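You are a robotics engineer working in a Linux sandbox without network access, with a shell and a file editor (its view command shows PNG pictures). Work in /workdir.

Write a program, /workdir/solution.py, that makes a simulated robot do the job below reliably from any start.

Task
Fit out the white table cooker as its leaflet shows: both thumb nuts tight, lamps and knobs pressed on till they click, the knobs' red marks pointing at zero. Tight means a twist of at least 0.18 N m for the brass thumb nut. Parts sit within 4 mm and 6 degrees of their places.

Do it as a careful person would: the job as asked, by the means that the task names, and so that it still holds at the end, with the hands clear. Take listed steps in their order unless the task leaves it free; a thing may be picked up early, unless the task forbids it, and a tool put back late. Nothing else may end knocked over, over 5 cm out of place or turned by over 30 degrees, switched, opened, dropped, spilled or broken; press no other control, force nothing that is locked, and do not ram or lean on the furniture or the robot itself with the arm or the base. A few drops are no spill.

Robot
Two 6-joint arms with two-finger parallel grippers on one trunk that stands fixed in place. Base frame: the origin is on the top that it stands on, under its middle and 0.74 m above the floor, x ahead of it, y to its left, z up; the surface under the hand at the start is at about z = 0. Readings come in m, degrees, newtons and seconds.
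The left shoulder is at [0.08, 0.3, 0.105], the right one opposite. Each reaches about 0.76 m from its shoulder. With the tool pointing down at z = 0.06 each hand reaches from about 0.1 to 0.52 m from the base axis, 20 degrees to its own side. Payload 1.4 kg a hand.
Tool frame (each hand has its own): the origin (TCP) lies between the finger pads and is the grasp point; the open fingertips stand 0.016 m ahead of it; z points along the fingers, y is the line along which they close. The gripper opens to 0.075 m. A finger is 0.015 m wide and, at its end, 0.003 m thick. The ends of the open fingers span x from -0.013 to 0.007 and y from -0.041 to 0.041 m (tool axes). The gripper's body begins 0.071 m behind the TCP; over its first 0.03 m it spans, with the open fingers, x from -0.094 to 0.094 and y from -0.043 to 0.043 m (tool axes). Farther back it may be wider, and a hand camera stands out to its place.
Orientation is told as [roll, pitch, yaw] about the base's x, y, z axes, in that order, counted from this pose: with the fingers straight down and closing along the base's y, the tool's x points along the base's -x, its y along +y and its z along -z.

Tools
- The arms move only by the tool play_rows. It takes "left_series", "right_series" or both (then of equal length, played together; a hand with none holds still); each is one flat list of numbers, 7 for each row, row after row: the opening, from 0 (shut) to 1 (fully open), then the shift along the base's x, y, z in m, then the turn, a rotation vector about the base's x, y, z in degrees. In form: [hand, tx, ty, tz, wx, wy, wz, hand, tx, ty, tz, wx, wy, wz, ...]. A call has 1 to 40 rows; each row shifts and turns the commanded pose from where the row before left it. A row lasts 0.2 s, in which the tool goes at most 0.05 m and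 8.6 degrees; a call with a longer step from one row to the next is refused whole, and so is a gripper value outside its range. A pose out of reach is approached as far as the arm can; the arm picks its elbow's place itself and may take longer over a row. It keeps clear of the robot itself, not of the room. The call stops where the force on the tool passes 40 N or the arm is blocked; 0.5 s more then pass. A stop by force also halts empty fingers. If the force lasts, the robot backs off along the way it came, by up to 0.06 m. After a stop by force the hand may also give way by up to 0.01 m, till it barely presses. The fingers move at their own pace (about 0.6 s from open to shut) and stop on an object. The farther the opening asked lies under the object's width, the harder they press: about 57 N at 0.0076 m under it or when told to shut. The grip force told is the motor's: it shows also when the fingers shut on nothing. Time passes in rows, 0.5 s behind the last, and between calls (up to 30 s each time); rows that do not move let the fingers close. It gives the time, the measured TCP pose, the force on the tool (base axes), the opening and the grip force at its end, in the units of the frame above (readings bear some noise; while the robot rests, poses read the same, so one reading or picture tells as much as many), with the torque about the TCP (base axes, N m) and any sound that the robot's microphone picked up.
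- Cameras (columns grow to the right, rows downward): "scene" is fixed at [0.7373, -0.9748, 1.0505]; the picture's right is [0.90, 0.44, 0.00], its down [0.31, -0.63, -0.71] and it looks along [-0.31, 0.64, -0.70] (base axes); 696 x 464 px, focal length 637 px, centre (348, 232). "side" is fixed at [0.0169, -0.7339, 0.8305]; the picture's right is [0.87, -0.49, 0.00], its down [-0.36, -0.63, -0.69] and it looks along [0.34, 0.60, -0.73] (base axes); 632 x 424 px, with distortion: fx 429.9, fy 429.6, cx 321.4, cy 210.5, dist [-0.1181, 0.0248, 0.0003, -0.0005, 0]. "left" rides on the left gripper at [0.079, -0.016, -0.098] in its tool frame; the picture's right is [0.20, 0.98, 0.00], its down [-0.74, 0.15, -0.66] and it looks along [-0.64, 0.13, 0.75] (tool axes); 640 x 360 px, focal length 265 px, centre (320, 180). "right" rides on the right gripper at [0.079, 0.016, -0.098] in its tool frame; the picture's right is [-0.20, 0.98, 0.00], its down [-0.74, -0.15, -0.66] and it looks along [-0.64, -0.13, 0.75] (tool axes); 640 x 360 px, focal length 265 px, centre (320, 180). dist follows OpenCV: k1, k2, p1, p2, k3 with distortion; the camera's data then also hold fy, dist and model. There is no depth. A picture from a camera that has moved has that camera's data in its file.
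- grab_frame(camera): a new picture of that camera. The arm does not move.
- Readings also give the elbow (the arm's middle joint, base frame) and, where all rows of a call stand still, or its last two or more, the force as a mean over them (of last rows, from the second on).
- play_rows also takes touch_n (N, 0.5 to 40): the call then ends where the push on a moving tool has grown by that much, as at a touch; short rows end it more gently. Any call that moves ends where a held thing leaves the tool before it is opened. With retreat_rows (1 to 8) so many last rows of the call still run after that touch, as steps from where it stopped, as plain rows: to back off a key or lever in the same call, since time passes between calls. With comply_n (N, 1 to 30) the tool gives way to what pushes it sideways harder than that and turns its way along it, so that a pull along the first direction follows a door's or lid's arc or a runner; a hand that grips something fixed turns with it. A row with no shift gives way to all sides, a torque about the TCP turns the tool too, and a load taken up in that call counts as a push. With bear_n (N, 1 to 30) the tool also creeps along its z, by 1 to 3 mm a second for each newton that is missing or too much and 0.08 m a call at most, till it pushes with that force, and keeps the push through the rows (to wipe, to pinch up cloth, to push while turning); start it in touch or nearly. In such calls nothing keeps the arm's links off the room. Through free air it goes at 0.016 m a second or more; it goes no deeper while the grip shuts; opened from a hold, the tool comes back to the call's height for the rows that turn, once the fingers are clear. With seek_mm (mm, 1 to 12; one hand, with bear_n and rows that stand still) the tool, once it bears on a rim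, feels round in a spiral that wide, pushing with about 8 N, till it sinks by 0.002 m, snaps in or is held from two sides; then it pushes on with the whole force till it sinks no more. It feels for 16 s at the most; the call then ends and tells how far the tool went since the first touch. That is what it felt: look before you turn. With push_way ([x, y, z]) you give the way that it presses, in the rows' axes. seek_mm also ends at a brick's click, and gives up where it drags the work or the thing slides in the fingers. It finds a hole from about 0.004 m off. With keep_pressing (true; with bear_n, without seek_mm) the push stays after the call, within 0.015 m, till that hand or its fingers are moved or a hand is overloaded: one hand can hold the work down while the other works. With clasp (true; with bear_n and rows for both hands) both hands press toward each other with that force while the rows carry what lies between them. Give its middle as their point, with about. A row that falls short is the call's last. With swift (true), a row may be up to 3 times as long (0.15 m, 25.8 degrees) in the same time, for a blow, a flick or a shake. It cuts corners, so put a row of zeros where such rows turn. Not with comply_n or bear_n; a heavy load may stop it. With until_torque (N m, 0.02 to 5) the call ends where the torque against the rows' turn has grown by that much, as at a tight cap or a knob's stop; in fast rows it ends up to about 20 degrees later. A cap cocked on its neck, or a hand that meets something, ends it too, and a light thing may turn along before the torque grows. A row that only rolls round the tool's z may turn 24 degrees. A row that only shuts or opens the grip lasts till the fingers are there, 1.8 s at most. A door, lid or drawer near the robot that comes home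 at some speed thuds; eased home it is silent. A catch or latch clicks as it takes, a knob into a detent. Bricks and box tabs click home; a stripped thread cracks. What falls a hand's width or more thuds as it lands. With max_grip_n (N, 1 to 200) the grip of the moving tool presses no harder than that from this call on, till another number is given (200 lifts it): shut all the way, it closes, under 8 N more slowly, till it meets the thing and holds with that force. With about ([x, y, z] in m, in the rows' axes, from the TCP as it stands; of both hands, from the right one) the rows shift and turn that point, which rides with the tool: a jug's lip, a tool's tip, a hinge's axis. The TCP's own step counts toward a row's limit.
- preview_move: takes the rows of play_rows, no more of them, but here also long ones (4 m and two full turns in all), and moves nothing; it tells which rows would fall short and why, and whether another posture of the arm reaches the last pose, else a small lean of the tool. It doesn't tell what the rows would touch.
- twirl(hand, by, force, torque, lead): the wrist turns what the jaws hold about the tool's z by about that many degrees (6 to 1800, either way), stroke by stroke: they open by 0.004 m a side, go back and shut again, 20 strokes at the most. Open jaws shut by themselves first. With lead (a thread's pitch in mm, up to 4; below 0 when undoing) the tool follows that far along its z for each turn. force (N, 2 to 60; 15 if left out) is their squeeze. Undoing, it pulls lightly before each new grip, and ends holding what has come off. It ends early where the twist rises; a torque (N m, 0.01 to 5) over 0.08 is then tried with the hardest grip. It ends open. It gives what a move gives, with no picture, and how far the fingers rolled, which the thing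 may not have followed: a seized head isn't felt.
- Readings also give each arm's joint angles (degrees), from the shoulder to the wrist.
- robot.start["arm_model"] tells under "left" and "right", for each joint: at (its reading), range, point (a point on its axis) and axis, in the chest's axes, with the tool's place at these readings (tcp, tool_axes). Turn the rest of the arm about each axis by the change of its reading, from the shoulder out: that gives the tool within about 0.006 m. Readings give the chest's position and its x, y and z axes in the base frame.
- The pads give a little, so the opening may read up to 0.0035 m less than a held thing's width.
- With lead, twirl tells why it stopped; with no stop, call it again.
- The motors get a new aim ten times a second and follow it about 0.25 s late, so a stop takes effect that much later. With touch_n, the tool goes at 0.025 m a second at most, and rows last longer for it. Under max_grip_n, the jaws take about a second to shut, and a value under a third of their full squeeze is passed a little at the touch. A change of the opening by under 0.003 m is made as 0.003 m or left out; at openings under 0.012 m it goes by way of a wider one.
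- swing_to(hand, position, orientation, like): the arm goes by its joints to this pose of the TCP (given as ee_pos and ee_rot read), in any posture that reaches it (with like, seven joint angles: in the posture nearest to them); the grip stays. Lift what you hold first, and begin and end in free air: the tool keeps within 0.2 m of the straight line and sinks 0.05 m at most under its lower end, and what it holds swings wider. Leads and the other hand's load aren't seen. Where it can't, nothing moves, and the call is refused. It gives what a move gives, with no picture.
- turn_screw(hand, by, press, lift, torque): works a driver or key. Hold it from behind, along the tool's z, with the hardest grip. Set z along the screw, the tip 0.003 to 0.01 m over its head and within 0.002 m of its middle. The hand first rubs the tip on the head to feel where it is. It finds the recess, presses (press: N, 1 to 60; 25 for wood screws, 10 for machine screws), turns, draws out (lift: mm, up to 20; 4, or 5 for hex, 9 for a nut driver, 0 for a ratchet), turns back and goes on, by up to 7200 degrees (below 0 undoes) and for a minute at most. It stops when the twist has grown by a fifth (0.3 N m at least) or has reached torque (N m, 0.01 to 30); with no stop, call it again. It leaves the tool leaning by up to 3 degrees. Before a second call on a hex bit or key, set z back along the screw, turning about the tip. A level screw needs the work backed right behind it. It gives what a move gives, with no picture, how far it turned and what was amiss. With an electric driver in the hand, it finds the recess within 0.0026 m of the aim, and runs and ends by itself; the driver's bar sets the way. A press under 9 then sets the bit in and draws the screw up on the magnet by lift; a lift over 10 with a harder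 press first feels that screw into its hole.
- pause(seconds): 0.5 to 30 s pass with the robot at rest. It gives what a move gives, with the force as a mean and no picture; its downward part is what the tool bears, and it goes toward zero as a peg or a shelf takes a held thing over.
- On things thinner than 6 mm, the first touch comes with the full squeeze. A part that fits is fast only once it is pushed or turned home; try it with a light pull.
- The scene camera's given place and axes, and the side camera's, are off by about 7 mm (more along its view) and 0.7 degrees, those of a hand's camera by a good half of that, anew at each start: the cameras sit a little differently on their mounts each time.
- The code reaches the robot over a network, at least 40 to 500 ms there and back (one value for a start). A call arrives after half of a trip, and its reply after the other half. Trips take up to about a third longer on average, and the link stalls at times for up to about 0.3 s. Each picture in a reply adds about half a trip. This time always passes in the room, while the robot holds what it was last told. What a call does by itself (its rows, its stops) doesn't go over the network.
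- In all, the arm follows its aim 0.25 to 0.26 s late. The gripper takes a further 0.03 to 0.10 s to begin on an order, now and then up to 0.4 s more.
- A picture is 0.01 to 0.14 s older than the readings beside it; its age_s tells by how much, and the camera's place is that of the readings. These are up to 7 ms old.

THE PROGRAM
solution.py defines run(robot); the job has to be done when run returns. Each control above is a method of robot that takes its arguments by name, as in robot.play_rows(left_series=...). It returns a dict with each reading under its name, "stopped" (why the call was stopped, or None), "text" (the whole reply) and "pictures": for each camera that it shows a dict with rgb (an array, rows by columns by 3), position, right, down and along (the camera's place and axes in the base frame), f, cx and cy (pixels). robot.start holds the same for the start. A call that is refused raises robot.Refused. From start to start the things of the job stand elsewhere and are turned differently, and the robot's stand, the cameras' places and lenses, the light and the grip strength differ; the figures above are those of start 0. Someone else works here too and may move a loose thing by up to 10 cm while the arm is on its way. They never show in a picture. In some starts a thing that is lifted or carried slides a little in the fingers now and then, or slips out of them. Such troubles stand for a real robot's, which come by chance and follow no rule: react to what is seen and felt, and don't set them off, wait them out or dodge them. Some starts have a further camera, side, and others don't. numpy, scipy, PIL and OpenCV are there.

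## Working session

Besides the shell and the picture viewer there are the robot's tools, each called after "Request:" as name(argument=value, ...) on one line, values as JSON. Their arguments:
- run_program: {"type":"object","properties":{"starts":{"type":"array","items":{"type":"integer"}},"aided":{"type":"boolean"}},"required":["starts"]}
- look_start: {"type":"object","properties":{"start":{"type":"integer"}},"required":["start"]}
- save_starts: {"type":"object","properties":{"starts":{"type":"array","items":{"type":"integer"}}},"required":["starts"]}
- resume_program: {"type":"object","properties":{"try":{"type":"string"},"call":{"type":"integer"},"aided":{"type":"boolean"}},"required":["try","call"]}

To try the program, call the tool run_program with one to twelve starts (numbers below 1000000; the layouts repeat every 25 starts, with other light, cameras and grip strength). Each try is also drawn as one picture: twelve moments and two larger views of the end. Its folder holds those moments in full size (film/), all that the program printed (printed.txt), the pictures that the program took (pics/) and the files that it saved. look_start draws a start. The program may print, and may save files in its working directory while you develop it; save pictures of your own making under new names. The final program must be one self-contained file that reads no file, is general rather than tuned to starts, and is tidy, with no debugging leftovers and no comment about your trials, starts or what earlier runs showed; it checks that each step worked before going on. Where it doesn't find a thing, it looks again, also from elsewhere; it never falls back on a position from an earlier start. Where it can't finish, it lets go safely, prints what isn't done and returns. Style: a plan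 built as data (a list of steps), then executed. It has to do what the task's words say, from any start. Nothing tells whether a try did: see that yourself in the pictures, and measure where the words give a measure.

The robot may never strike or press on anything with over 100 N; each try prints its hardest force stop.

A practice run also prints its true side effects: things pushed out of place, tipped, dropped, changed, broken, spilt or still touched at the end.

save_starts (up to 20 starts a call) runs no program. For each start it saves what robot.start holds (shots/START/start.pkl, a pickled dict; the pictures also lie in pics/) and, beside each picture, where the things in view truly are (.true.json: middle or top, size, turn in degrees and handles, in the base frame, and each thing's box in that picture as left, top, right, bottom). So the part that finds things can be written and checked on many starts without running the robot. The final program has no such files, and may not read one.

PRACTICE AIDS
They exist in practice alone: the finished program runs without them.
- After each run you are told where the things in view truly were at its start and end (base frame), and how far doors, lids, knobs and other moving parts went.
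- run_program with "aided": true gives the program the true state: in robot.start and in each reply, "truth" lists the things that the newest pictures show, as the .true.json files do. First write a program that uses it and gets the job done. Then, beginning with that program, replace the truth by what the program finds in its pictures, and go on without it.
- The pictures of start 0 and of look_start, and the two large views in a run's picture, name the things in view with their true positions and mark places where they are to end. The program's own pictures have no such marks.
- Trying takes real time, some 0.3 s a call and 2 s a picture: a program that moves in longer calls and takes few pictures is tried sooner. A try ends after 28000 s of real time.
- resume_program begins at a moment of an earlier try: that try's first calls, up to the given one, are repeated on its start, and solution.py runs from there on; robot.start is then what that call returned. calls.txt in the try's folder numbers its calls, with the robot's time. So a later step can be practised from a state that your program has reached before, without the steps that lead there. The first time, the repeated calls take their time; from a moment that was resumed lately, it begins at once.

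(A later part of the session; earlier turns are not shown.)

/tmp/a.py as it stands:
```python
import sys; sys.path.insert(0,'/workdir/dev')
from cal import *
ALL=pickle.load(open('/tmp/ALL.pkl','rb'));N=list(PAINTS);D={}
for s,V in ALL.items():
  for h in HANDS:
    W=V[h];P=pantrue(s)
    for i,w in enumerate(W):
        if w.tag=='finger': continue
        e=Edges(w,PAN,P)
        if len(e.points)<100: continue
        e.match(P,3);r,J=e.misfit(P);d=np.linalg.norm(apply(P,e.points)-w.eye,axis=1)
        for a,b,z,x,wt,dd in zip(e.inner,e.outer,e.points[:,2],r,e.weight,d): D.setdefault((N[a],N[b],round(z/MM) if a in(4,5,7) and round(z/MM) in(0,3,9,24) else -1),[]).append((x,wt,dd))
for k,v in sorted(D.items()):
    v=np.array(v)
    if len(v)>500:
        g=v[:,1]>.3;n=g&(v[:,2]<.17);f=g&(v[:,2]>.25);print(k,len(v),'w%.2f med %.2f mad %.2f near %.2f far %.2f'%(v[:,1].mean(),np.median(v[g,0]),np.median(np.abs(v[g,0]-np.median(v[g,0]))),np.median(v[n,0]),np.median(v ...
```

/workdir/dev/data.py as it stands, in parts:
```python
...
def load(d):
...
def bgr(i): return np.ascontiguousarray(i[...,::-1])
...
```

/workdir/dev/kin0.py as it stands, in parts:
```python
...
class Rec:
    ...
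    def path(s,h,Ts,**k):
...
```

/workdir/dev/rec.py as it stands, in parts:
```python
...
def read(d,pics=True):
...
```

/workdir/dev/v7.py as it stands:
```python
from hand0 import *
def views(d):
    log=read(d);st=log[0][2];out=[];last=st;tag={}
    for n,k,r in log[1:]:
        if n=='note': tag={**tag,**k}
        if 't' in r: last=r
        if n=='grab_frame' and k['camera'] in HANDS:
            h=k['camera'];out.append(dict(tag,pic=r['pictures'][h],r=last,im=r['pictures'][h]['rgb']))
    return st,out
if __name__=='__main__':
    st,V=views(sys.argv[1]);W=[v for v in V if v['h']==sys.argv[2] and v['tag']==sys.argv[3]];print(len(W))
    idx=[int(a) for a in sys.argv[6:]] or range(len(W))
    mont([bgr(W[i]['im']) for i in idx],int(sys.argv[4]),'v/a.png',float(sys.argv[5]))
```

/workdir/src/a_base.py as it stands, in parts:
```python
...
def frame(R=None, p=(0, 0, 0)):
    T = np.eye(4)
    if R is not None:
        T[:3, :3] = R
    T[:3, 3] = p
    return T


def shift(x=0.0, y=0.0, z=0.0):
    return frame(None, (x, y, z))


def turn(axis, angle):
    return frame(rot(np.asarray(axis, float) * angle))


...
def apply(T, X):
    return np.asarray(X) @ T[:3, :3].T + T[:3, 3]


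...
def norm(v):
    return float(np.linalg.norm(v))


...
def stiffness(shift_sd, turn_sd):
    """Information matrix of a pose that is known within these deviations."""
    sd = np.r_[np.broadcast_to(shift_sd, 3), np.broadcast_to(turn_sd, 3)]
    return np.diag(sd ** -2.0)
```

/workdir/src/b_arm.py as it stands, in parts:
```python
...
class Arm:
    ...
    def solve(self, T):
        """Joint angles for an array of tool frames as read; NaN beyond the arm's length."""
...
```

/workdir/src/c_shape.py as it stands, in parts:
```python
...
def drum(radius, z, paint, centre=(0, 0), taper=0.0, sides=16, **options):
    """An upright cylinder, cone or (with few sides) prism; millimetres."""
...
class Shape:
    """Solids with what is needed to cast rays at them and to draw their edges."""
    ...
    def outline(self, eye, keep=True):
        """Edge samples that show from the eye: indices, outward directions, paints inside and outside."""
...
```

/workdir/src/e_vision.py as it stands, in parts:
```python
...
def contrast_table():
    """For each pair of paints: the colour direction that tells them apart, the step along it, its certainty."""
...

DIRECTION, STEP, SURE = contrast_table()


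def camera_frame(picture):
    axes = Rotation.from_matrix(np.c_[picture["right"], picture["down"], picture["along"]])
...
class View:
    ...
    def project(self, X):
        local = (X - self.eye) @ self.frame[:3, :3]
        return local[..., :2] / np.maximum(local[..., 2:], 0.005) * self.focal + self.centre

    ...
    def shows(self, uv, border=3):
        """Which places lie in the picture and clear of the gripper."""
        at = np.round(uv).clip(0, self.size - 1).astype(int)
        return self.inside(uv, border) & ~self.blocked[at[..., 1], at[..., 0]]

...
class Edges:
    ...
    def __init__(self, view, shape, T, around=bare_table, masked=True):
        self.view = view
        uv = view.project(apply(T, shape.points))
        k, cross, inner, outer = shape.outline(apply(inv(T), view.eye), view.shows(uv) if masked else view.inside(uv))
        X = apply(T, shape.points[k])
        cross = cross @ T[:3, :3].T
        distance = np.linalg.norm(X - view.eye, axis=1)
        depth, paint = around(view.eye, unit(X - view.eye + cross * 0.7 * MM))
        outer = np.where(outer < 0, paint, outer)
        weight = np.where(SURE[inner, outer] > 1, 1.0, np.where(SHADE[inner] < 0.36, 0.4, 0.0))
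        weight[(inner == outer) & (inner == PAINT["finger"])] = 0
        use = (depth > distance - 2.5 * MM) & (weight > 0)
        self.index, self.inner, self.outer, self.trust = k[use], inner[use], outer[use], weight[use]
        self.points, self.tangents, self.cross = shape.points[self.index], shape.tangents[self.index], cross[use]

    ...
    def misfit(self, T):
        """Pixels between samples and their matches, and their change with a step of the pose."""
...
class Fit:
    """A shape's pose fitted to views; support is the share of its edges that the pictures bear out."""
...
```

```bash
cd /workdir; export OMP_NUM_THREADS=1; python3 - <<'E'
p='/workdir/src/e_vision.py';s=open(p).read()
a=s.index("        weight = np.where(SURE[inner, outer] > 1");b=s.index("        use = (depth")
s=s[:a]+'''        weight = np.where(inner == outer, 0.4 * np.isin(inner, CREASED), np.where(SURE[inner, outer] > 1, 1.0, 0.2))
        weight[np.isin(inner, MIRRORS)] *= 0.3
'''+s[b:]
s=s.replace("DIRECTION, STEP, SURE = contrast_table()\n",'''DIRECTION, STEP, SURE = contrast_table()
CREASED = [PAINT[name] for name in ("white", "yellow", "board")]
MIRRORS = [PAINT[name] for name in ("steel", "shine", "wall")]
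''');open(p,'w').write(s)
E
python3 dev/cal.py >/dev/null; python3 /tmp/a.py 2>&1 | grep -v 'Warn\|ret'
cat > dev/bun.py <<'E'
from cal import *
def bundle(build,P,free,inst,reaches=(4,3,2,2,2),sd=3,quiet=False):
    """inst: list of dict(views,T,firm,around)"""
    P=dict(P);P0=dict(P);n=len(free)
    for reach in reaches:
        sh=Shape(build(type('g',(),P)));D=[]
        for k in free:
            p=Shape(build(type('g',(),{**P,k:P[k]+1e-5}))).points
            if len(p)!=len(sh.points): P[k]+=.02;D.append(sh.points*0)
            else: D.append((p-sh.points)/1e-5)
        D=np.array(D);H=np.eye(n)/sd**2;g=np.array([P[k]-P0[k] for k in free])/sd**2;sup=[]
        for I in inst:
            I.setdefault('T0',I['T']);f=Fit(sh,I['T'],I['views'],I['firm'],(reach,),I.get('around',bare_table),prior=I['T0']);T=I['T']=f.pose;sup.append(f.support);I['fit']=f
            HH=np.zeros((n+6,n+6));gg=np.zeros(n+6)
            for e in f.edges:
                r,J=e.misfit(T);JJ=np.c_[np.einsum('pnc,nc->np',D[:,e.index]@T[:3,:3].T,J[:,:3]),J];wt=e.weight/(1+(r/max(reach/3,.8))**2)**2*.3
                HH+=JJ.T@(JJ*wt[:,None]);gg+=JJ.T@(wt*r)
            HH[n:,n:]+=I['firm']*.3;gg[n:]+=I['firm']@gap(T,I['T0'])*.3;B=np.linalg.solve(HH[n:,n:],HH[n:,:n]).T;H+=HH[:n,:n]-B@HH[n:,:n];g+=gg[:n]-B@gg[n:]
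        for k,x in zip(free,-np.linalg.solve(H,g)): P[k]+=x
    if not quiet: print('support %.2f'%np.mean(sup),{k:'%.2f(%.2f)'%(P[k],s) for k,s in zip(free,np.sqrt(np.diag(np.linalg.inv(H))))})
    return P,sh
def crop(w,items,X,half=.03,size=300):
    u=w.project(np.array(X));s=size/2/(half/((X-w.eye)@w.frame[:3,2])*w.focal)
    im=cv2.warpAffine(bgr((w.image*w.arm.white).clip(0,255).astype(np.uint8)),np.array([[s,0,size/2-u[0]*s],[0,s,size/2-u[1]*s]]),(size,size),flags=cv2.INTER_CUBIC)
    for sh,T in items:
        for p in (w.project(apply(T,sh.points[sh.outline(apply(inv(T),w.eye))[0]]))-u)*s+size/2:
            if 0<=p[0]<size-1 and 0<=p[1]<size-1: im[int(p[1]+.5),int(p[0]+.5)]=(0,255,0)
    return im
def near(W,X,n=6,dmax=.26):
    X=np.array(X);return sorted([w for w in W if w.tag!='finger' and w.shows(w.project(X),25) and norm(w.eye-X)<dmax and (X-w.eye)@w.frame[:3,2]>.05],key=lambda w:norm(w.eye-X))[:n]
def truths(s,name):
    o={}
    for c in('scene','right','left'):
        for t in json.load(open(f'/workdir/shots/{s%25}/pics/000_{c}.true.json'))['things']:
            if name in t['name']: o[tuple(t['centre'])]=t
    return list(o.values())
E
cat > /tmp/b.py <<'E'
import sys; sys.path.insert(0,'/workdir/dev')
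from bun import *
ALL=pickle.load(open('/tmp/ALL.pkl','rb'))
def panel(g):
    S=[box((-g.hx,g.hx),(-g.hy,g.hy),(0,3),'panel',step=4.1*MM)]
    for s,c in((-1,'orange'),(1,'red')):
        S+=[drum(g.rr,(3,3.05),c,(g.lx,s*g.ly),sides=24),drum(g.lr,(3.05,3.1),'black',(g.lx,s*g.ly)),drum(g.kr,(3,3.05),'black',(g.kx,s*g.ky)),drum(g.sr,(3,3.05),'black',(g.sx,s*g.sy))]
    return S
P=dict(hx=28,hy=185,rr=11.5,lx=0,ly=30,lr=5,kr=4.5,kx=0,ky=98,sr=3.7,sx=0,sy=166)
inst=[]
for s in(27,37,39):
    t=truths(s,'panel')[0];T=shift(*t['centre'][:2],.024)@turn(EZ,(t['yaw']-90)*DEG)
    for h in HANDS: inst.append(dict(views=[w for w in ALL[s][h] if w.tag=='panel'],T=T,firm=stiffness(3*MM,DEG)))
P,sh=bundle(panel,P,list(P),inst,(8,6,4,3,2,2))
for I in inst: print(gap(I['T'],I['T0'])/([MM]*3+[DEG]*3),I['fit'].support)
for w in inst[1]['views']+inst[0]['views']:
    f=Fit(sh,inst[1]['T'],[w],stiffness([3*MM,3*MM,.01*MM],[.01*DEG,.01*DEG,DEG]),(6,4,2,2));print(gap(f.pose,inst[1]['T'])/([MM]*3+[DEG]*3),round(f.support,2))
E
python3 /tmp/b.py
```

```text
('black', 'floor', -1) 17677 w1.00 med 0.08 mad 0.26 near nan far 0.10 [0.36 0.57 0.73] 4.4
('black', 'floor', 3) 33362 w0.99 med -0.02 mad 0.23 near nan far 0.01 [0.36 0.57 0.73] 4.4
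('black', 'floor', 9) 43007 w0.99 med 0.04 mad 0.26 near 0.02 far 0.09 [0.36 0.57 0.73] 4.4
('rim', 'floor', 24) 7459 w1.00 med 0.00 mad 0.29 near 0.05 far -0.15 [-0.9  -0.39  0.19] 2.4
('rim', 'table', 24) 25570 w0.98 med -0.16 mad 0.28 near -0.20 far -0.20 [ 0.48 -0.21 -0.85] 3.6
('rim', 'wall', 24) 20049 w1.00 med 0.07 mad 0.27 near 0.34 far 0.01 [-0.37 -0.47 -0.8 ] 1.9
('shine', 'black', -1) 1292 w0.29 med nan mad nan near nan far nan [-0.6  -0.6  -0.53] 2.0
('shine', 'floor', -1) 38872 w0.06 med nan mad nan near nan far nan [0.58 0.58 0.58] 0.7
('shine', 'steel', -1) 20450 w0.06 med nan mad nan near nan far nan [0.58 0.58 0.58] 0.7
('shine', 'table', -1) 2746 w0.10 med nan mad nan near nan far nan [ 0.65 -0.07 -0.76] 2.3
('shine', 'wall', -1) 7213 w0.06 med nan mad nan near nan far nan [0.58 0.58 0.58] 0.5
('steel', 'floor', -1) 89764 w0.06 med nan mad nan near nan far nan [0.58 0.58 0.58] 0.9
('steel', 'shine', -1) 8260 w0.06 med nan mad nan near nan far nan [0.58 0.58 0.58] 0.7
('steel', 'wall', -1) 4512 w0.06 med nan mad nan near nan far nan [0.58 0.58 0.58] 0.5
('wall', 'rim', 24) 14769 w0.30 med nan mad nan near nan far nan [0.37 0.47 0.8 ] 1.9
('wall', 'table', -1) 1088 w0.20 med nan mad nan near nan far nan [ 0.63 -0.13 -0.77] 2.6
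('wall', 'table', 0) 4846 w0.22 med nan mad nan near nan far nan [ 0.63 -0.13 -0.77] 2.6
support 0.78 {'hx': '27.96(0.03)', 'hy': '184.63(0.10)', 'rr': '11.33(0.03)', 'lx': '-0.07(0.05)', 'ly': '28.01(0.04)', 'lr': '5.50(0.05)', 'kr': '4.85(0.06)', 'kx': '-0.02(0.09)', 'ky': '97.89(0.10)', 'sr': '3.47(0.06)', 'sx': '-0.03(0.09)', 'sy': '165.87(0.11)'}
[ 0.0221  0.1986 -5.303  -0.1039  0.4942 -0.0535] 0.7539582098123512
[ 0.029  -0.1139 -4.8941  0.0626 -0.3971  0.1034] 0.7059475170634679
[-0.0947  0.3535 -5.1398 -0.1637  0.1906 -0.0289] 0.8473631737007989
[ 0.1863 -0.0383 -5.3432 -0.0614 -0.5705 -0.0664] 0.7598889370514087
[ 0.0452  0.024  -5.1258  0.0011 -0.0434 -0.1101] 0.8610462805640762
[ 0.3681 -0.1963 -5.4977 -0.0382  0.0526 -0.1137] 0.7539895451027225
[ 0.1933 -0.011  -0.      0.0001  0.     -0.1203] 0.78
[-0.2022  0.2383  0.0001 -0.0003 -0.     -0.1129] 0.85
[ 0.208   0.6437 -0.0001  0.0003 -0.     -0.0454] 0.54
[ 0.5585 -0.0024 -0.0002  0.0002  0.0001 -0.1094] 0.93
[-0.3021  0.4271 -0.0002 -0.0008  0.     -0.1073] 0.87
[ 1.4614 -0.171  -0.0001  0.0001  0.     -0.5039] 0.77
[ 0.5924 -0.4288 -0.0004 -0.0004  0.0002 -0.2668] 0.77
[-0.4817 -0.2125 -0.0003 -0.0005 -0.0001  0.0342] 0.83
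[ 0.4908 -0.6152 -0.0003  0.0001 -0.0004  0.3034] 0.73
[ 0.1705  1.6677 -0.0006 -0.0001 -0.0001 -0.0917] 0.81
[-0.0941  0.6133  0.      0.      0.     -0.1934] 0.78
[ 0.2095 -0.0743 -0.     -0.0001 -0.     -0.105 ] 0.82
[ 0.1184  0.5044 -0.0001  0.0002  0.      0.0044] 0.8
[-0.07    0.5137 -0.0006 -0.0002  0.0002 -0.1936] 0.82
[ 0.6424 -0.5765 -0.0004 -0.0011 -0.     -0.1842] 0.81
[-0.1761  0.3999 -0.0004  0.0009 -0.0001 -0.1704] 0.8
[-0.1417  0.8052 -0.0001  0.0004  0.     -0.1442] 0.79
[ 0.2913  0.195  -0.0002  0.0001  0.      0.045 ] 0.86
```

```bash
cd /workdir; ls; ls dev src runs; wc -l src/*.py dev/*.py
```

```text
dev
pics
runs
shots
solution.py
src
start0
v
vz.py
dev:
__pycache__
ba.py
ba2.py
bun.py
cal.py
data.py
exp7.py
fing.py
fric.py
hand0.py
jl.py
kfit.py
kfit2.py
kfit3.py
kin0.py
lib.py
mont.py
pan0.py
rec.py
show.py
v7.py

runs:
003_start1
004_start0
005_start0
006_start0
006_start1
006_start11
006_start3
006_start5
006_start8
007_start27
007_start37
007_start39
008_start52

src:
a_base.py
b_arm.py
c_shape.py
d_models.py
e_vision.py
   97 src/a_base.py
  144 src/b_arm.py
  137 src/c_shape.py
   49 src/d_models.py
  166 src/e_vision.py
   30 dev/ba.py
    9 dev/ba2.py
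   36 dev/bun.py
   55 dev/cal.py
   28 dev/data.py
   36 dev/exp7.py
   39 dev/fing.py
   20 dev/fric.py
   65 dev/hand0.py
   17 dev/jl.py
   28 dev/kfit.py
   25 dev/kfit2.py
   49 dev/kfit3.py
   74 dev/kin0.py
    6 dev/lib.py
   10 dev/mont.py
   83 dev/pan0.py
   26 dev/rec.py
    5 dev/show.py
   13 dev/v7.py
 1247 total
```

```bash
cd /workdir; cat src/a_base.py src/b_arm.py src/c_shape.py src/d_models.py
```

```text
import itertools
import math

import cv2
import numpy as np
from scipy import ndimage
from scipy.spatial.transform import Rotation

cv2.setNumThreads(1)

MM = 0.001
DEG = math.pi / 180
EX, EY, EZ = np.eye(3)
HANDS = ("left", "right")
FAR = 9.0


# ------------------------------------------------------------------------------------------------
# Frames
# ------------------------------------------------------------------------------------------------

def rot(w):
    """Rotation matrix of a rotation vector."""
    return cv2.Rodrigues(np.asarray(w, float))[0]


def rotvec(R):
    return Rotation.from_matrix(R[:3, :3]).as_rotvec()


def frame(R=None, p=(0, 0, 0)):
    T = np.eye(4)
    if R is not None:
        T[:3, :3] = R
    T[:3, 3] = p
    return T


def shift(x=0.0, y=0.0, z=0.0):
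    return frame(None, (x, y, z))


def turn(axis, angle):
    return frame(rot(np.asarray(axis, float) * angle))


def inv(T):
    return frame(T[:3, :3].T, -T[:3, :3].T @ T[:3, 3])


def apply(T, X):
    return np.asarray(X) @ T[:3, :3].T + T[:3, 3]


def unit(v):
    v = np.asarray(v, float)
    return v / np.maximum(np.linalg.norm(v, axis=-1, keepdims=True), 1e-12)


def norm(v):
    return float(np.linalg.norm(v))


def wrap(angle, period=2 * math.pi):
    return (angle + period / 2) % period - period / 2


def moved(T, step):
    """T shifted by step[:3] and turned about its own origin by step[3:], both in outer axes."""
    return frame(rot(step[3:]) @ T[:3, :3], T[:3, 3] + step[:3])


def gap(A, B):
    """The step that takes frame B to frame A."""
    return np.r_[A[:3, 3] - B[:3, 3], rotvec(A[:3, :3] @ B[:3, :3].T)]


def yaw_of(T):
    return math.atan2(T[1, 0] - T[0, 1], T[0, 0] + T[1, 1])


def angle_between(a, b):
    return math.atan2(norm(np.cross(a, b)), float(np.dot(a, b)))


def swing(a, b):
    """The shortest rotation that takes direction a to direction b."""
    axis = np.cross(a, b)
    if norm(axis) < 1e-9:
        axis = np.cross(a, EX if abs(a[0]) < 0.9 else EY)
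    return rot(unit(axis) * angle_between(a, b))


def stiffness(shift_sd, turn_sd):
    """Information matrix of a pose that is known within these deviations."""
    sd = np.r_[np.broadcast_to(shift_sd, 3), np.broadcast_to(turn_sd, 3)]
    return np.diag(sd ** -2.0)


# ------------------------------------------------------------------------------------------------
# Arm geometry, and the errors that lie between its readings and its true pose
# ------------------------------------------------------------------------------------------------

DOWN = np.diag([-1.0, 1.0, -1.0])
JOINT_LOW = np.array([-140, -88, -88, -178, -88, -118]) * DEG
JOINT_HIGH = np.array([140, 118, 85, -2, 88, 118]) * DEG
SHOULDER_OUT, UPPER_ARM, FOREARM, FOREARM_RISE, WRIST_DROP = 0.02, 0.264, 0.245, 0.06, 0.074
WRIST_TO_TCP = np.array([0.044, 0.0, 0.1663])
LINK_MASS = (1.47, 0.98, 0.47, 0.4, 0.75)


def about_axis(k, angle):
    """Rotation matrices about coordinate axis k, for an array of angles."""
    R = np.zeros(np.shape(angle) + (3, 3))
    i, j = (k + 1) % 3, (k + 2) % 3
    R[..., k, k] = 1
    R[..., i, i] = R[..., j, j] = np.cos(angle)
    R[..., j, i] = np.sin(angle)
    R[..., i, j] = -R[..., j, i]
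    return R


class Arm:
    """Joint angles are as the motors read them; true poses are in the frame of the work."""

    BASE, OFFSET, SAG, PLAY, MOUNT = slice(0, 6), slice(6, 12), slice(12, 18), slice(18, 24), slice(24, 30)
    TYPICAL = np.r_[np.zeros(18), np.array([-0.146, 0, 0, 0, 0, 0]) * DEG, np.zeros(6)]
    SPREAD = np.r_[0.02, 0.02, 0.01, np.array([1.2, 1.2, 4]) * DEG, np.full(6, 2.2 * DEG),
                   np.array([0.001, 0.05, 0.05, 0.4, 0.5, 1.3]) * DEG, np.full(6, 0.08 * DEG),
                   np.full(3, 4 * MM), np.full(3, 0.35 * DEG)]

    def __init__(self, shoulder, mount):
        self.shoulder, self.mount_drawn = np.array(shoulder), mount
        self.side = np.sign(self.shoulder[1])
        self.error, self.doubt = self.TYPICAL.copy(), np.diag(self.SPREAD ** 2)
        self.white = np.ones(3, np.float32)

    def chain(self, q):
        """Tool frames as read, with the point and axis of each joint, for an array of postures."""
        q = np.asarray(q)
        pitch = np.cumsum(q[..., 1:4], -1)
        heading = about_axis(2, q[..., 0])
        upper, fore, wrist = (heading @ about_axis(1, pitch[..., k]) for k in range(3))
        roll = wrist @ about_axis(0, q[..., 4])
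        first = self.shoulder + 0 * heading[..., 0]
        second = first + SHOULDER_OUT * heading[..., 0]
        third = second + UPPER_ARM * upper[..., 2]
        fourth = third + FOREARM * fore[..., 0] + FOREARM_RISE * fore[..., 2]
        centre = fourth - WRIST_DROP * wrist[..., 2]
        T = np.zeros(q.shape[:-1] + (4, 4))
        T[..., :3, :3] = roll @ about_axis(2, q[..., 5]) @ DOWN
        T[..., :3, 3] = centre + T[..., :3, :3] @ WRIST_TO_TCP
        T[..., 3, 3] = 1
        across = heading[..., 1]
        return (T, np.stack([first, second, third, fourth, centre, centre], -2),
                np.stack([heading[..., 2], across, across, across, wrist[..., 0], roll[..., 2]], -2))

    def solve(self, T):
        """Joint angles for an array of tool frames as read; NaN beyond the arm's length."""
        R = T[..., :3, :3]
        centre = T[..., :3, 3] - R @ WRIST_TO_TCP - self.shoulder
        heading = np.arctan2(centre[..., 1], centre[..., 0])
        M = about_axis(2, -heading) @ R @ DOWN
        pitch = np.arctan2(M[..., 0, 2], M[..., 2, 2])
        out = np.hypot(centre[..., 0], centre[..., 1]) - SHOULDER_OUT + WRIST_DROP * np.sin(pitch)
        up = centre[..., 2] + WRIST_DROP * np.cos(pitch)
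        fore = math.hypot(FOREARM, FOREARM_RISE)
        cosine = (out ** 2 + up ** 2 - UPPER_ARM ** 2 - fore ** 2) / (2 * UPPER_ARM * fore)
        bend = np.arccos(np.where(np.abs(cosine) < 1, cosine, np.nan))
        lean = np.arctan2(out, up) - np.arctan2(fore * np.sin(bend), UPPER_ARM + fore * np.cos(bend))
        elbow = bend - math.atan2(FOREARM, FOREARM_RISE)
        return np.stack([heading, lean, elbow, pitch - lean - elbow, -np.arcsin(np.clip(M[..., 1, 2], -1, 1)),
                         np.arctan2(M[..., 1, 0], M[..., 1, 1])], -1)

    def weight_torque(self, q):
        T, points, axes = self.chain(q)
        middles = [points[..., 1:3, :].mean(-2), points[..., 2:4, :].mean(-2), points[..., 4, :], points[..., 4, :],
                   T[..., :3, 3] + T[..., :3, :3] @ np.array([-0.03, 0, -0.1])]
        torque = np.zeros(np.shape(q))
        for link, (mass, middle) in enumerate(zip(LINK_MASS, middles)):
            lever = middle[..., None, :] - points
            torque[..., :link + 2] += 9.81 * mass * (lever[..., 0] * axes[..., 1]
                                                     - lever[..., 1] * axes[..., 0])[..., :link + 2]
        return torque

    def bend(self, q, way):
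        return self.error[self.OFFSET] + self.error[self.SAG] * self.weight_torque(q) + self.error[self.PLAY] * way

    @property
    def base(self):
        return moved(frame(None, self.shoulder), self.error[self.BASE]) @ frame(None, -self.shoulder)

    @property
    def mount(self):
        return moved(self.mount_drawn, self.error[self.MOUNT])

    def tool(self, q, way=0):
        """True tool frames; way tells in which sense each joint moved last."""
        return self.base @ self.chain(q + self.bend(q, way))[0]

    def posture(self, T, way=0):
        """Joint readings at which the tool truly is at T."""
        q = self.solve(inv(self.base) @ T)
        return q - self.bend(q - self.error[self.OFFSET], way)

    def jacobian(self, q, point=None):
        """Shift of a point (the TCP by default) and turn of the tool, for each joint's turn."""
        T, points, axes = self.chain(q)
        spot = T[:3, 3] if point is None else apply(T, point)
        return np.vstack([np.cross(axes, spot - points).T, axes.T])

    def camera_slopes(self, q, way):
        """The true camera frame and its change with each of the errors."""
        true = q + self.bend(q, way)
        base, T = self.base, self.tool(q, way)
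        C = T @ self.mount
        by_base = np.eye(6)
        by_base[:3, 3:] = np.cross(np.eye(3), C[:3, 3] - apply(base, self.shoulder)).T
        by_joint = np.kron(np.eye(2), base[:3, :3]) @ self.jacobian(true, self.mount[:3, 3])
        return C, np.hstack([by_base, by_joint, by_joint * self.weight_torque(q), by_joint * way,
                             np.kron(np.eye(2), T[:3, :3])])

    def calibrate(self, sightings, mount=None):
        """Fits the errors to (q, way, camera frame, information) and to (mount frame, information)."""
        for _ in range(5):
            H = np.diag(self.SPREAD ** -2.0)
            g = H @ (self.TYPICAL - self.error)
            for q, way, seen, information in sightings:
                C, slopes = self.camera_slopes(q, way)
                H += slopes.T @ information @ slopes
                g += slopes.T @ information @ gap(seen, C)
            if mount:
                H[self.MOUNT, self.MOUNT] += mount[1]
                g[self.MOUNT] += mount[1] @ gap(mount[0], self.mount)
            self.error = self.error + np.linalg.solve(H, g)
        self.doubt = np.linalg.inv(H)


def room_in_joints(q):
    """How far the joints are from their limits, for an array of postures."""
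    return np.nan_to_num(np.minimum(q - JOINT_LOW, JOINT_HIGH - q), nan=-1).min(-1)


# ------------------------------------------------------------------------------------------------
# Paints, and shapes made of painted convex solids
# ------------------------------------------------------------------------------------------------

# Colour under neutral light, and the relative spread of its brightness and of its tint.
PAINTS = {
    "table": ((140, 106, 72), 0.25, 0.05),
    "board": ((172, 132, 86), 0.25, 0.05),
    "room": ((135, 133, 130), 0.30, 0.05),
    "finger": ((46, 46, 46), 0.30, 0.06),
    "rim": ((205, 203, 196), 0.15, 0.04),
    "wall": ((122, 120, 113), 0.25, 0.05),
    "floor": ((112, 120, 126), 0.15, 0.04),
    "black": ((26, 26, 26), 0.35, 0.08),
    "steel": ((100, 100, 98), 0.35, 0.07),
    "shine": ((150, 150, 148), 0.40, 0.07),
    "spring": ((70, 70, 72), 0.50, 0.10),
    "yellow": ((165, 135, 25), 0.35, 0.07),
    "brass": ((160, 120, 30), 0.35, 0.07),
    "white": ((170, 168, 160), 0.25, 0.04),
    "blue": ((50, 85, 165), 0.30, 0.15),
    "red": ((195, 40, 35), 0.25, 0.12),
    "orange": ((225, 140, 35), 0.20, 0.08),
    "ring": ((165, 165, 170), 0.15, 0.04),
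    "coil": ((100, 100, 104), 0.35, 0.05),
    "panel": ((62, 62, 66), 0.30, 0.06),
}
PAINT = {name: k for k, name in enumerate(PAINTS)}
COLOUR, SHADE, TINT = (np.array(column, float) for column in zip(*PAINTS.values()))


class Solid:
    """A convex solid between two rings of corners, with a paint for its sides and one for its top."""

    def __init__(self, low, high, paint, top=None, smooth=False, step=1.5 * MM):
        self.low, self.high = np.array(low, float), np.array(high, float)
        self.paint, self.top, self.smooth, self.step = paint, top or paint, smooth, step

    def at(self, T):
        return Solid(apply(T, self.low), apply(T, self.high), self.paint, self.top, self.smooth, self.step)


def box(x, y, z, paint, **options):
    """A box from its ranges in millimetres."""
    ring = [(x[0], y[0]), (x[1], y[0]), (x[1], y[1]), (x[0], y[1])]
    low, high = (np.array([(a, b, c) for a, b in ring]) * MM for c in z)
    return Solid(low, high, paint, **options)


def drum(radius, z, paint, centre=(0, 0), taper=0.0, sides=16, **options):
    """An upright cylinder, cone or (with few sides) prism; millimetres."""
    a = np.arange(sides) * 2 * math.pi / sides
    smooth = sides > 8
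    grow = 2 / (1 + math.cos(math.pi / sides)) if smooth else 1
    low, high = (np.c_[centre[0] + r * grow * np.cos(a), centre[1] + r * grow * np.sin(a), np.full(sides, c)] * MM
                 for r, c in zip((radius, radius - taper), z))
    return Solid(low, high, paint, smooth=smooth, **options)


class Shape:
    """Solids with what is needed to cast rays at them and to draw their edges."""

    def __init__(self, solids):
        self.solids = list(solids)
        width = max(len(s.low) for s in self.solids) + 2
        count = len(self.solids)
        self.normal, self.offset = np.zeros((count, width, 3)), np.ones((count, width))
        self.paint = np.zeros((count, width), int)
        self.centre, self.radius = np.zeros((count, 3)), np.zeros(count)
        edges = []
        for i, s in enumerate(self.solids):
            n = len(s.low)
            corners = np.vstack([s.low, s.high])
            centre = self.centre[i] = corners.mean(0)
            self.radius[i] = np.linalg.norm(corners - centre, axis=1).max()
            low2, high2 = np.roll(s.low, -1, 0), np.roll(s.high, -1, 0)
            normals = unit(np.vstack([np.cross(high2 - s.low, s.high - low2),
                                      np.cross(s.low, low2).sum(0), np.cross(s.high, high2).sum(0)]))
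            spots = np.vstack([(s.low + low2 + s.high + high2) / 4, s.low.mean(0), s.high.mean(0)])
            normals *= np.sign(np.sum(normals * (spots - centre), 1))[:, None]
            self.normal[i, :n + 2], self.offset[i, :n + 2] = normals, np.sum(normals * spots, 1)
            self.paint[i, :n + 1], self.paint[i, n + 1] = PAINT[s.paint], PAINT[s.top]
            side = np.arange(n)
            begin, end = np.vstack([s.low, s.high, s.low]), np.vstack([low2, high2, s.high])
            one, two = np.r_[side, side, side], np.r_[side * 0 + n, side * 0 + n + 1, np.roll(side, 1)]
            length = np.linalg.norm(end - begin, axis=1)
            pieces = np.maximum(np.round(length / s.step), length > 0.6 * MM).astype(int)
            pieces[:n] *= length[-1] > 0.3 * MM
            k = np.repeat(np.arange(3 * n), pieces)
            along = (np.arange(len(k)) - np.repeat(np.cumsum(pieces) - pieces, pieces) + 0.5) / pieces[k]
            edges.append(np.c_[begin[k] + along[:, None] * (end - begin)[k], unit(end - begin)[k],
                               normals[one[k]], normals[two[k]], s.smooth & (k >= 2 * n)])
        edges = np.vstack(edges)
        self.points, self.tangents = edges[:, 0:3], edges[:, 3:6]
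        self.face_a, self.face_b, self.smooth = edges[:, 6:9], edges[:, 9:12], edges[:, 12] > 0
        self.corners = np.vstack([np.vstack([s.low, s.high]) for s in self.solids])
        self.middle = (self.corners.min(0) + self.corners.max(0)) / 2
        self.reach = np.linalg.norm(self.corners - self.middle, axis=1).max()

    def cast(self, eye, rays):
        """Distance, paint and normal of what each unit ray hits first; FAR and -1 for a miss."""
        to = self.centre - eye
        reach = rays @ to.T
        ray, solid = np.nonzero((np.sum(to * to, 1) - reach ** 2 < self.radius ** 2) & (reach > -self.radius))
        rate = np.einsum("pkc,pc->pk", self.normal[solid], rays[ray])
        room = (self.offset - self.normal @ eye)[solid]
        t = room / np.where(np.abs(rate) < 1e-12, 1e-12, rate)
        enter = np.where(rate <= -1e-12, t, -np.inf)
        face = enter.argmax(1)
        near = enter[np.arange(len(face)), face]
        hit = np.flatnonzero((near < np.where(rate > -1e-12, t, np.inf).min(1, initial=np.inf)) & (near > 0))
        hit = hit[np.argsort(-near[hit])]
        depth, paint, normal = np.full(len(rays), FAR), np.full(len(rays), -1), np.zeros((len(rays), 3))
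        depth[ray[hit]] = near[hit]
        paint[ray[hit]] = self.paint[solid[hit], face[hit]]
        normal[ray[hit]] = self.normal[solid[hit], face[hit]]
        return depth, paint, normal

    def outline(self, eye, keep=True):
        """Edge samples that show from the eye: indices, outward directions, paints inside and outside."""
        sight = self.points - eye
        a, b = np.sum(sight * self.face_a, 1) < 0, np.sum(sight * self.face_b, 1) < 0
        k = np.flatnonzero(((a != b) | (a & b & ~self.smooth)) & keep)
        distance = np.linalg.norm(sight[k], axis=1)
        rays = sight[k] / distance[:, None]
        cross = np.cross(rays, self.tangents[k])
        steep = np.linalg.norm(cross, axis=1) > 0.25
        cross = unit(cross)
        cross *= np.where(np.sum(cross * (self.face_a[k] + self.face_b[k]), 1) < 0, -1, 1)[:, None]
        both = self.cast(eye, unit(np.vstack([rays - 0.0015 * cross, rays + 0.0015 * cross])))
        (d1, d2), (p1, p2), (n1, n2) = (np.split(column, 2) for column in both)
        own = np.abs(np.minimum(d1, d2) - distance) < 2 * MM
        real = (p1 != p2) | (np.sum(n1 * n2, 1) < 0.8) | (np.abs(d1 - d2) > 3 * MM)
        good = own & real & steep & (p1 >= 0)
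        return k[good], cross[good], p1[good], p2[good]


# ------------------------------------------------------------------------------------------------
# The things, in millimetres
# ------------------------------------------------------------------------------------------------

# Cross-sections of a finger from the tip back: z, camera side, far side, thickness at each of the two.
FINGER = np.array([[14.2, 6.2, -5.3, 2.7, 2], [-8.5, 5.8, -23.6, 6.7, 4], [-25, 7, -34.2, 11.2, 6],
                   [-42.5, 6.4, -49.2, 20.4, 8], [-56, 9, -62, 23, 10], [-68, 15, -94, 24, 12]])


def gripper_solids(side, width):
    """The fingers and what the hand's own camera sees of the body, in the tool frame."""
    half = width / 2 / MM
    solids = [box((-60, 22), (-48, 48), (-92, -66), "finger", step=FAR)]
    for s in (1, -1):
        rings = [np.array([(back, s * half, z), (front, s * half, z), (front, s * (half + thick), z),
                           (back, s * (half + thin), z)]) * MM for z, front, back, thick, thin in FINGER]
        solids += [Solid(a, b, "finger") for a, b in zip(rings, rings[1:])]
        solids.append(box((-60, 17), sorted((s * (half - 40), s * (half + 31))), (-76, -62), "finger", step=FAR))
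    return solids


REGULATOR_AT, CAPACITOR_AT, TERMINAL_AT, ELEMENT_AT, STUD_AT = (106, 98), (66, 0), (-112, 0), (-14, 98), (106, 166)
PEGS_AT = [(ELEMENT_AT[0] + 52 * math.cos(a * DEG), s * ELEMENT_AT[1] + 52 * math.sin(a * DEG))
           for s in (1, -1) for a in (120, 240, 0)]


def pan_solids():
    solids = [box((-142, 142), (-202, 202), (0, 3), "floor", step=FAR)]
    pockets = [(CAPACITOR_AT, 8.5, 14, 8.4), (TERMINAL_AT, 12, 22, 10.3)]
    for s in (1, -1):
        solids += [box(sorted((s * 143, s * 140)), (-203, 203), (0, 24), "wall", top="rim", step=5 * MM),
                   box((-143, 143), sorted((s * 203, s * 200)), (0, 24), "wall", top="rim", step=5 * MM),
                   drum(8, (3, 39.5), "steel", (STUD_AT[0], s * STUD_AT[1]), sides=6, top="shine"),
                   drum(3, (39.5, 53), "shine", (STUD_AT[0], s * STUD_AT[1]), sides=10)]
        solids += [drum(3, (3, 37), "steel", (-110.4, s * ELEMENT_AT[1] + y), sides=10, top="shine")
                   for y in (-23.5, 23.5)]
        for angle in (45, 135, 225, 315):
            place = shift(ELEMENT_AT[0] * MM, s * ELEMENT_AT[1] * MM) @ turn(EZ, angle * DEG)
            stem, flare = box((83.5, 85), (-6, 6), (3, 27.5), "steel"), box((88.5, 90), (-6, 6), (0, 33), "steel")
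            solids += [stem.at(place), Solid(stem.high, flare.high, "shine").at(place)]
        pockets.append(((REGULATOR_AT[0], s * REGULATOR_AT[1]), 18, 22, 10.4))
    for ((x, y), wide, long, mouth), s in itertools.product(pockets, (1, -1)):
        solids.append(box((x - wide - 2.6, x + wide + 2.6), sorted((y + s * long, y + s * (long + 2.6))), (3, 9),
                          "black", step=2.1 * MM))
        solids += [box(sorted((x + r * wide, x + r * (wide + 2.6))), sorted((y + s * mouth, y + s * (long + 2.6))),
                       (3, 9), "black", step=2.1 * MM) for r in (1, -1)]
    return solids + [drum(3.5, (3, 13.5), "steel", at, sides=10, top="shine") for at in PEGS_AT]
```

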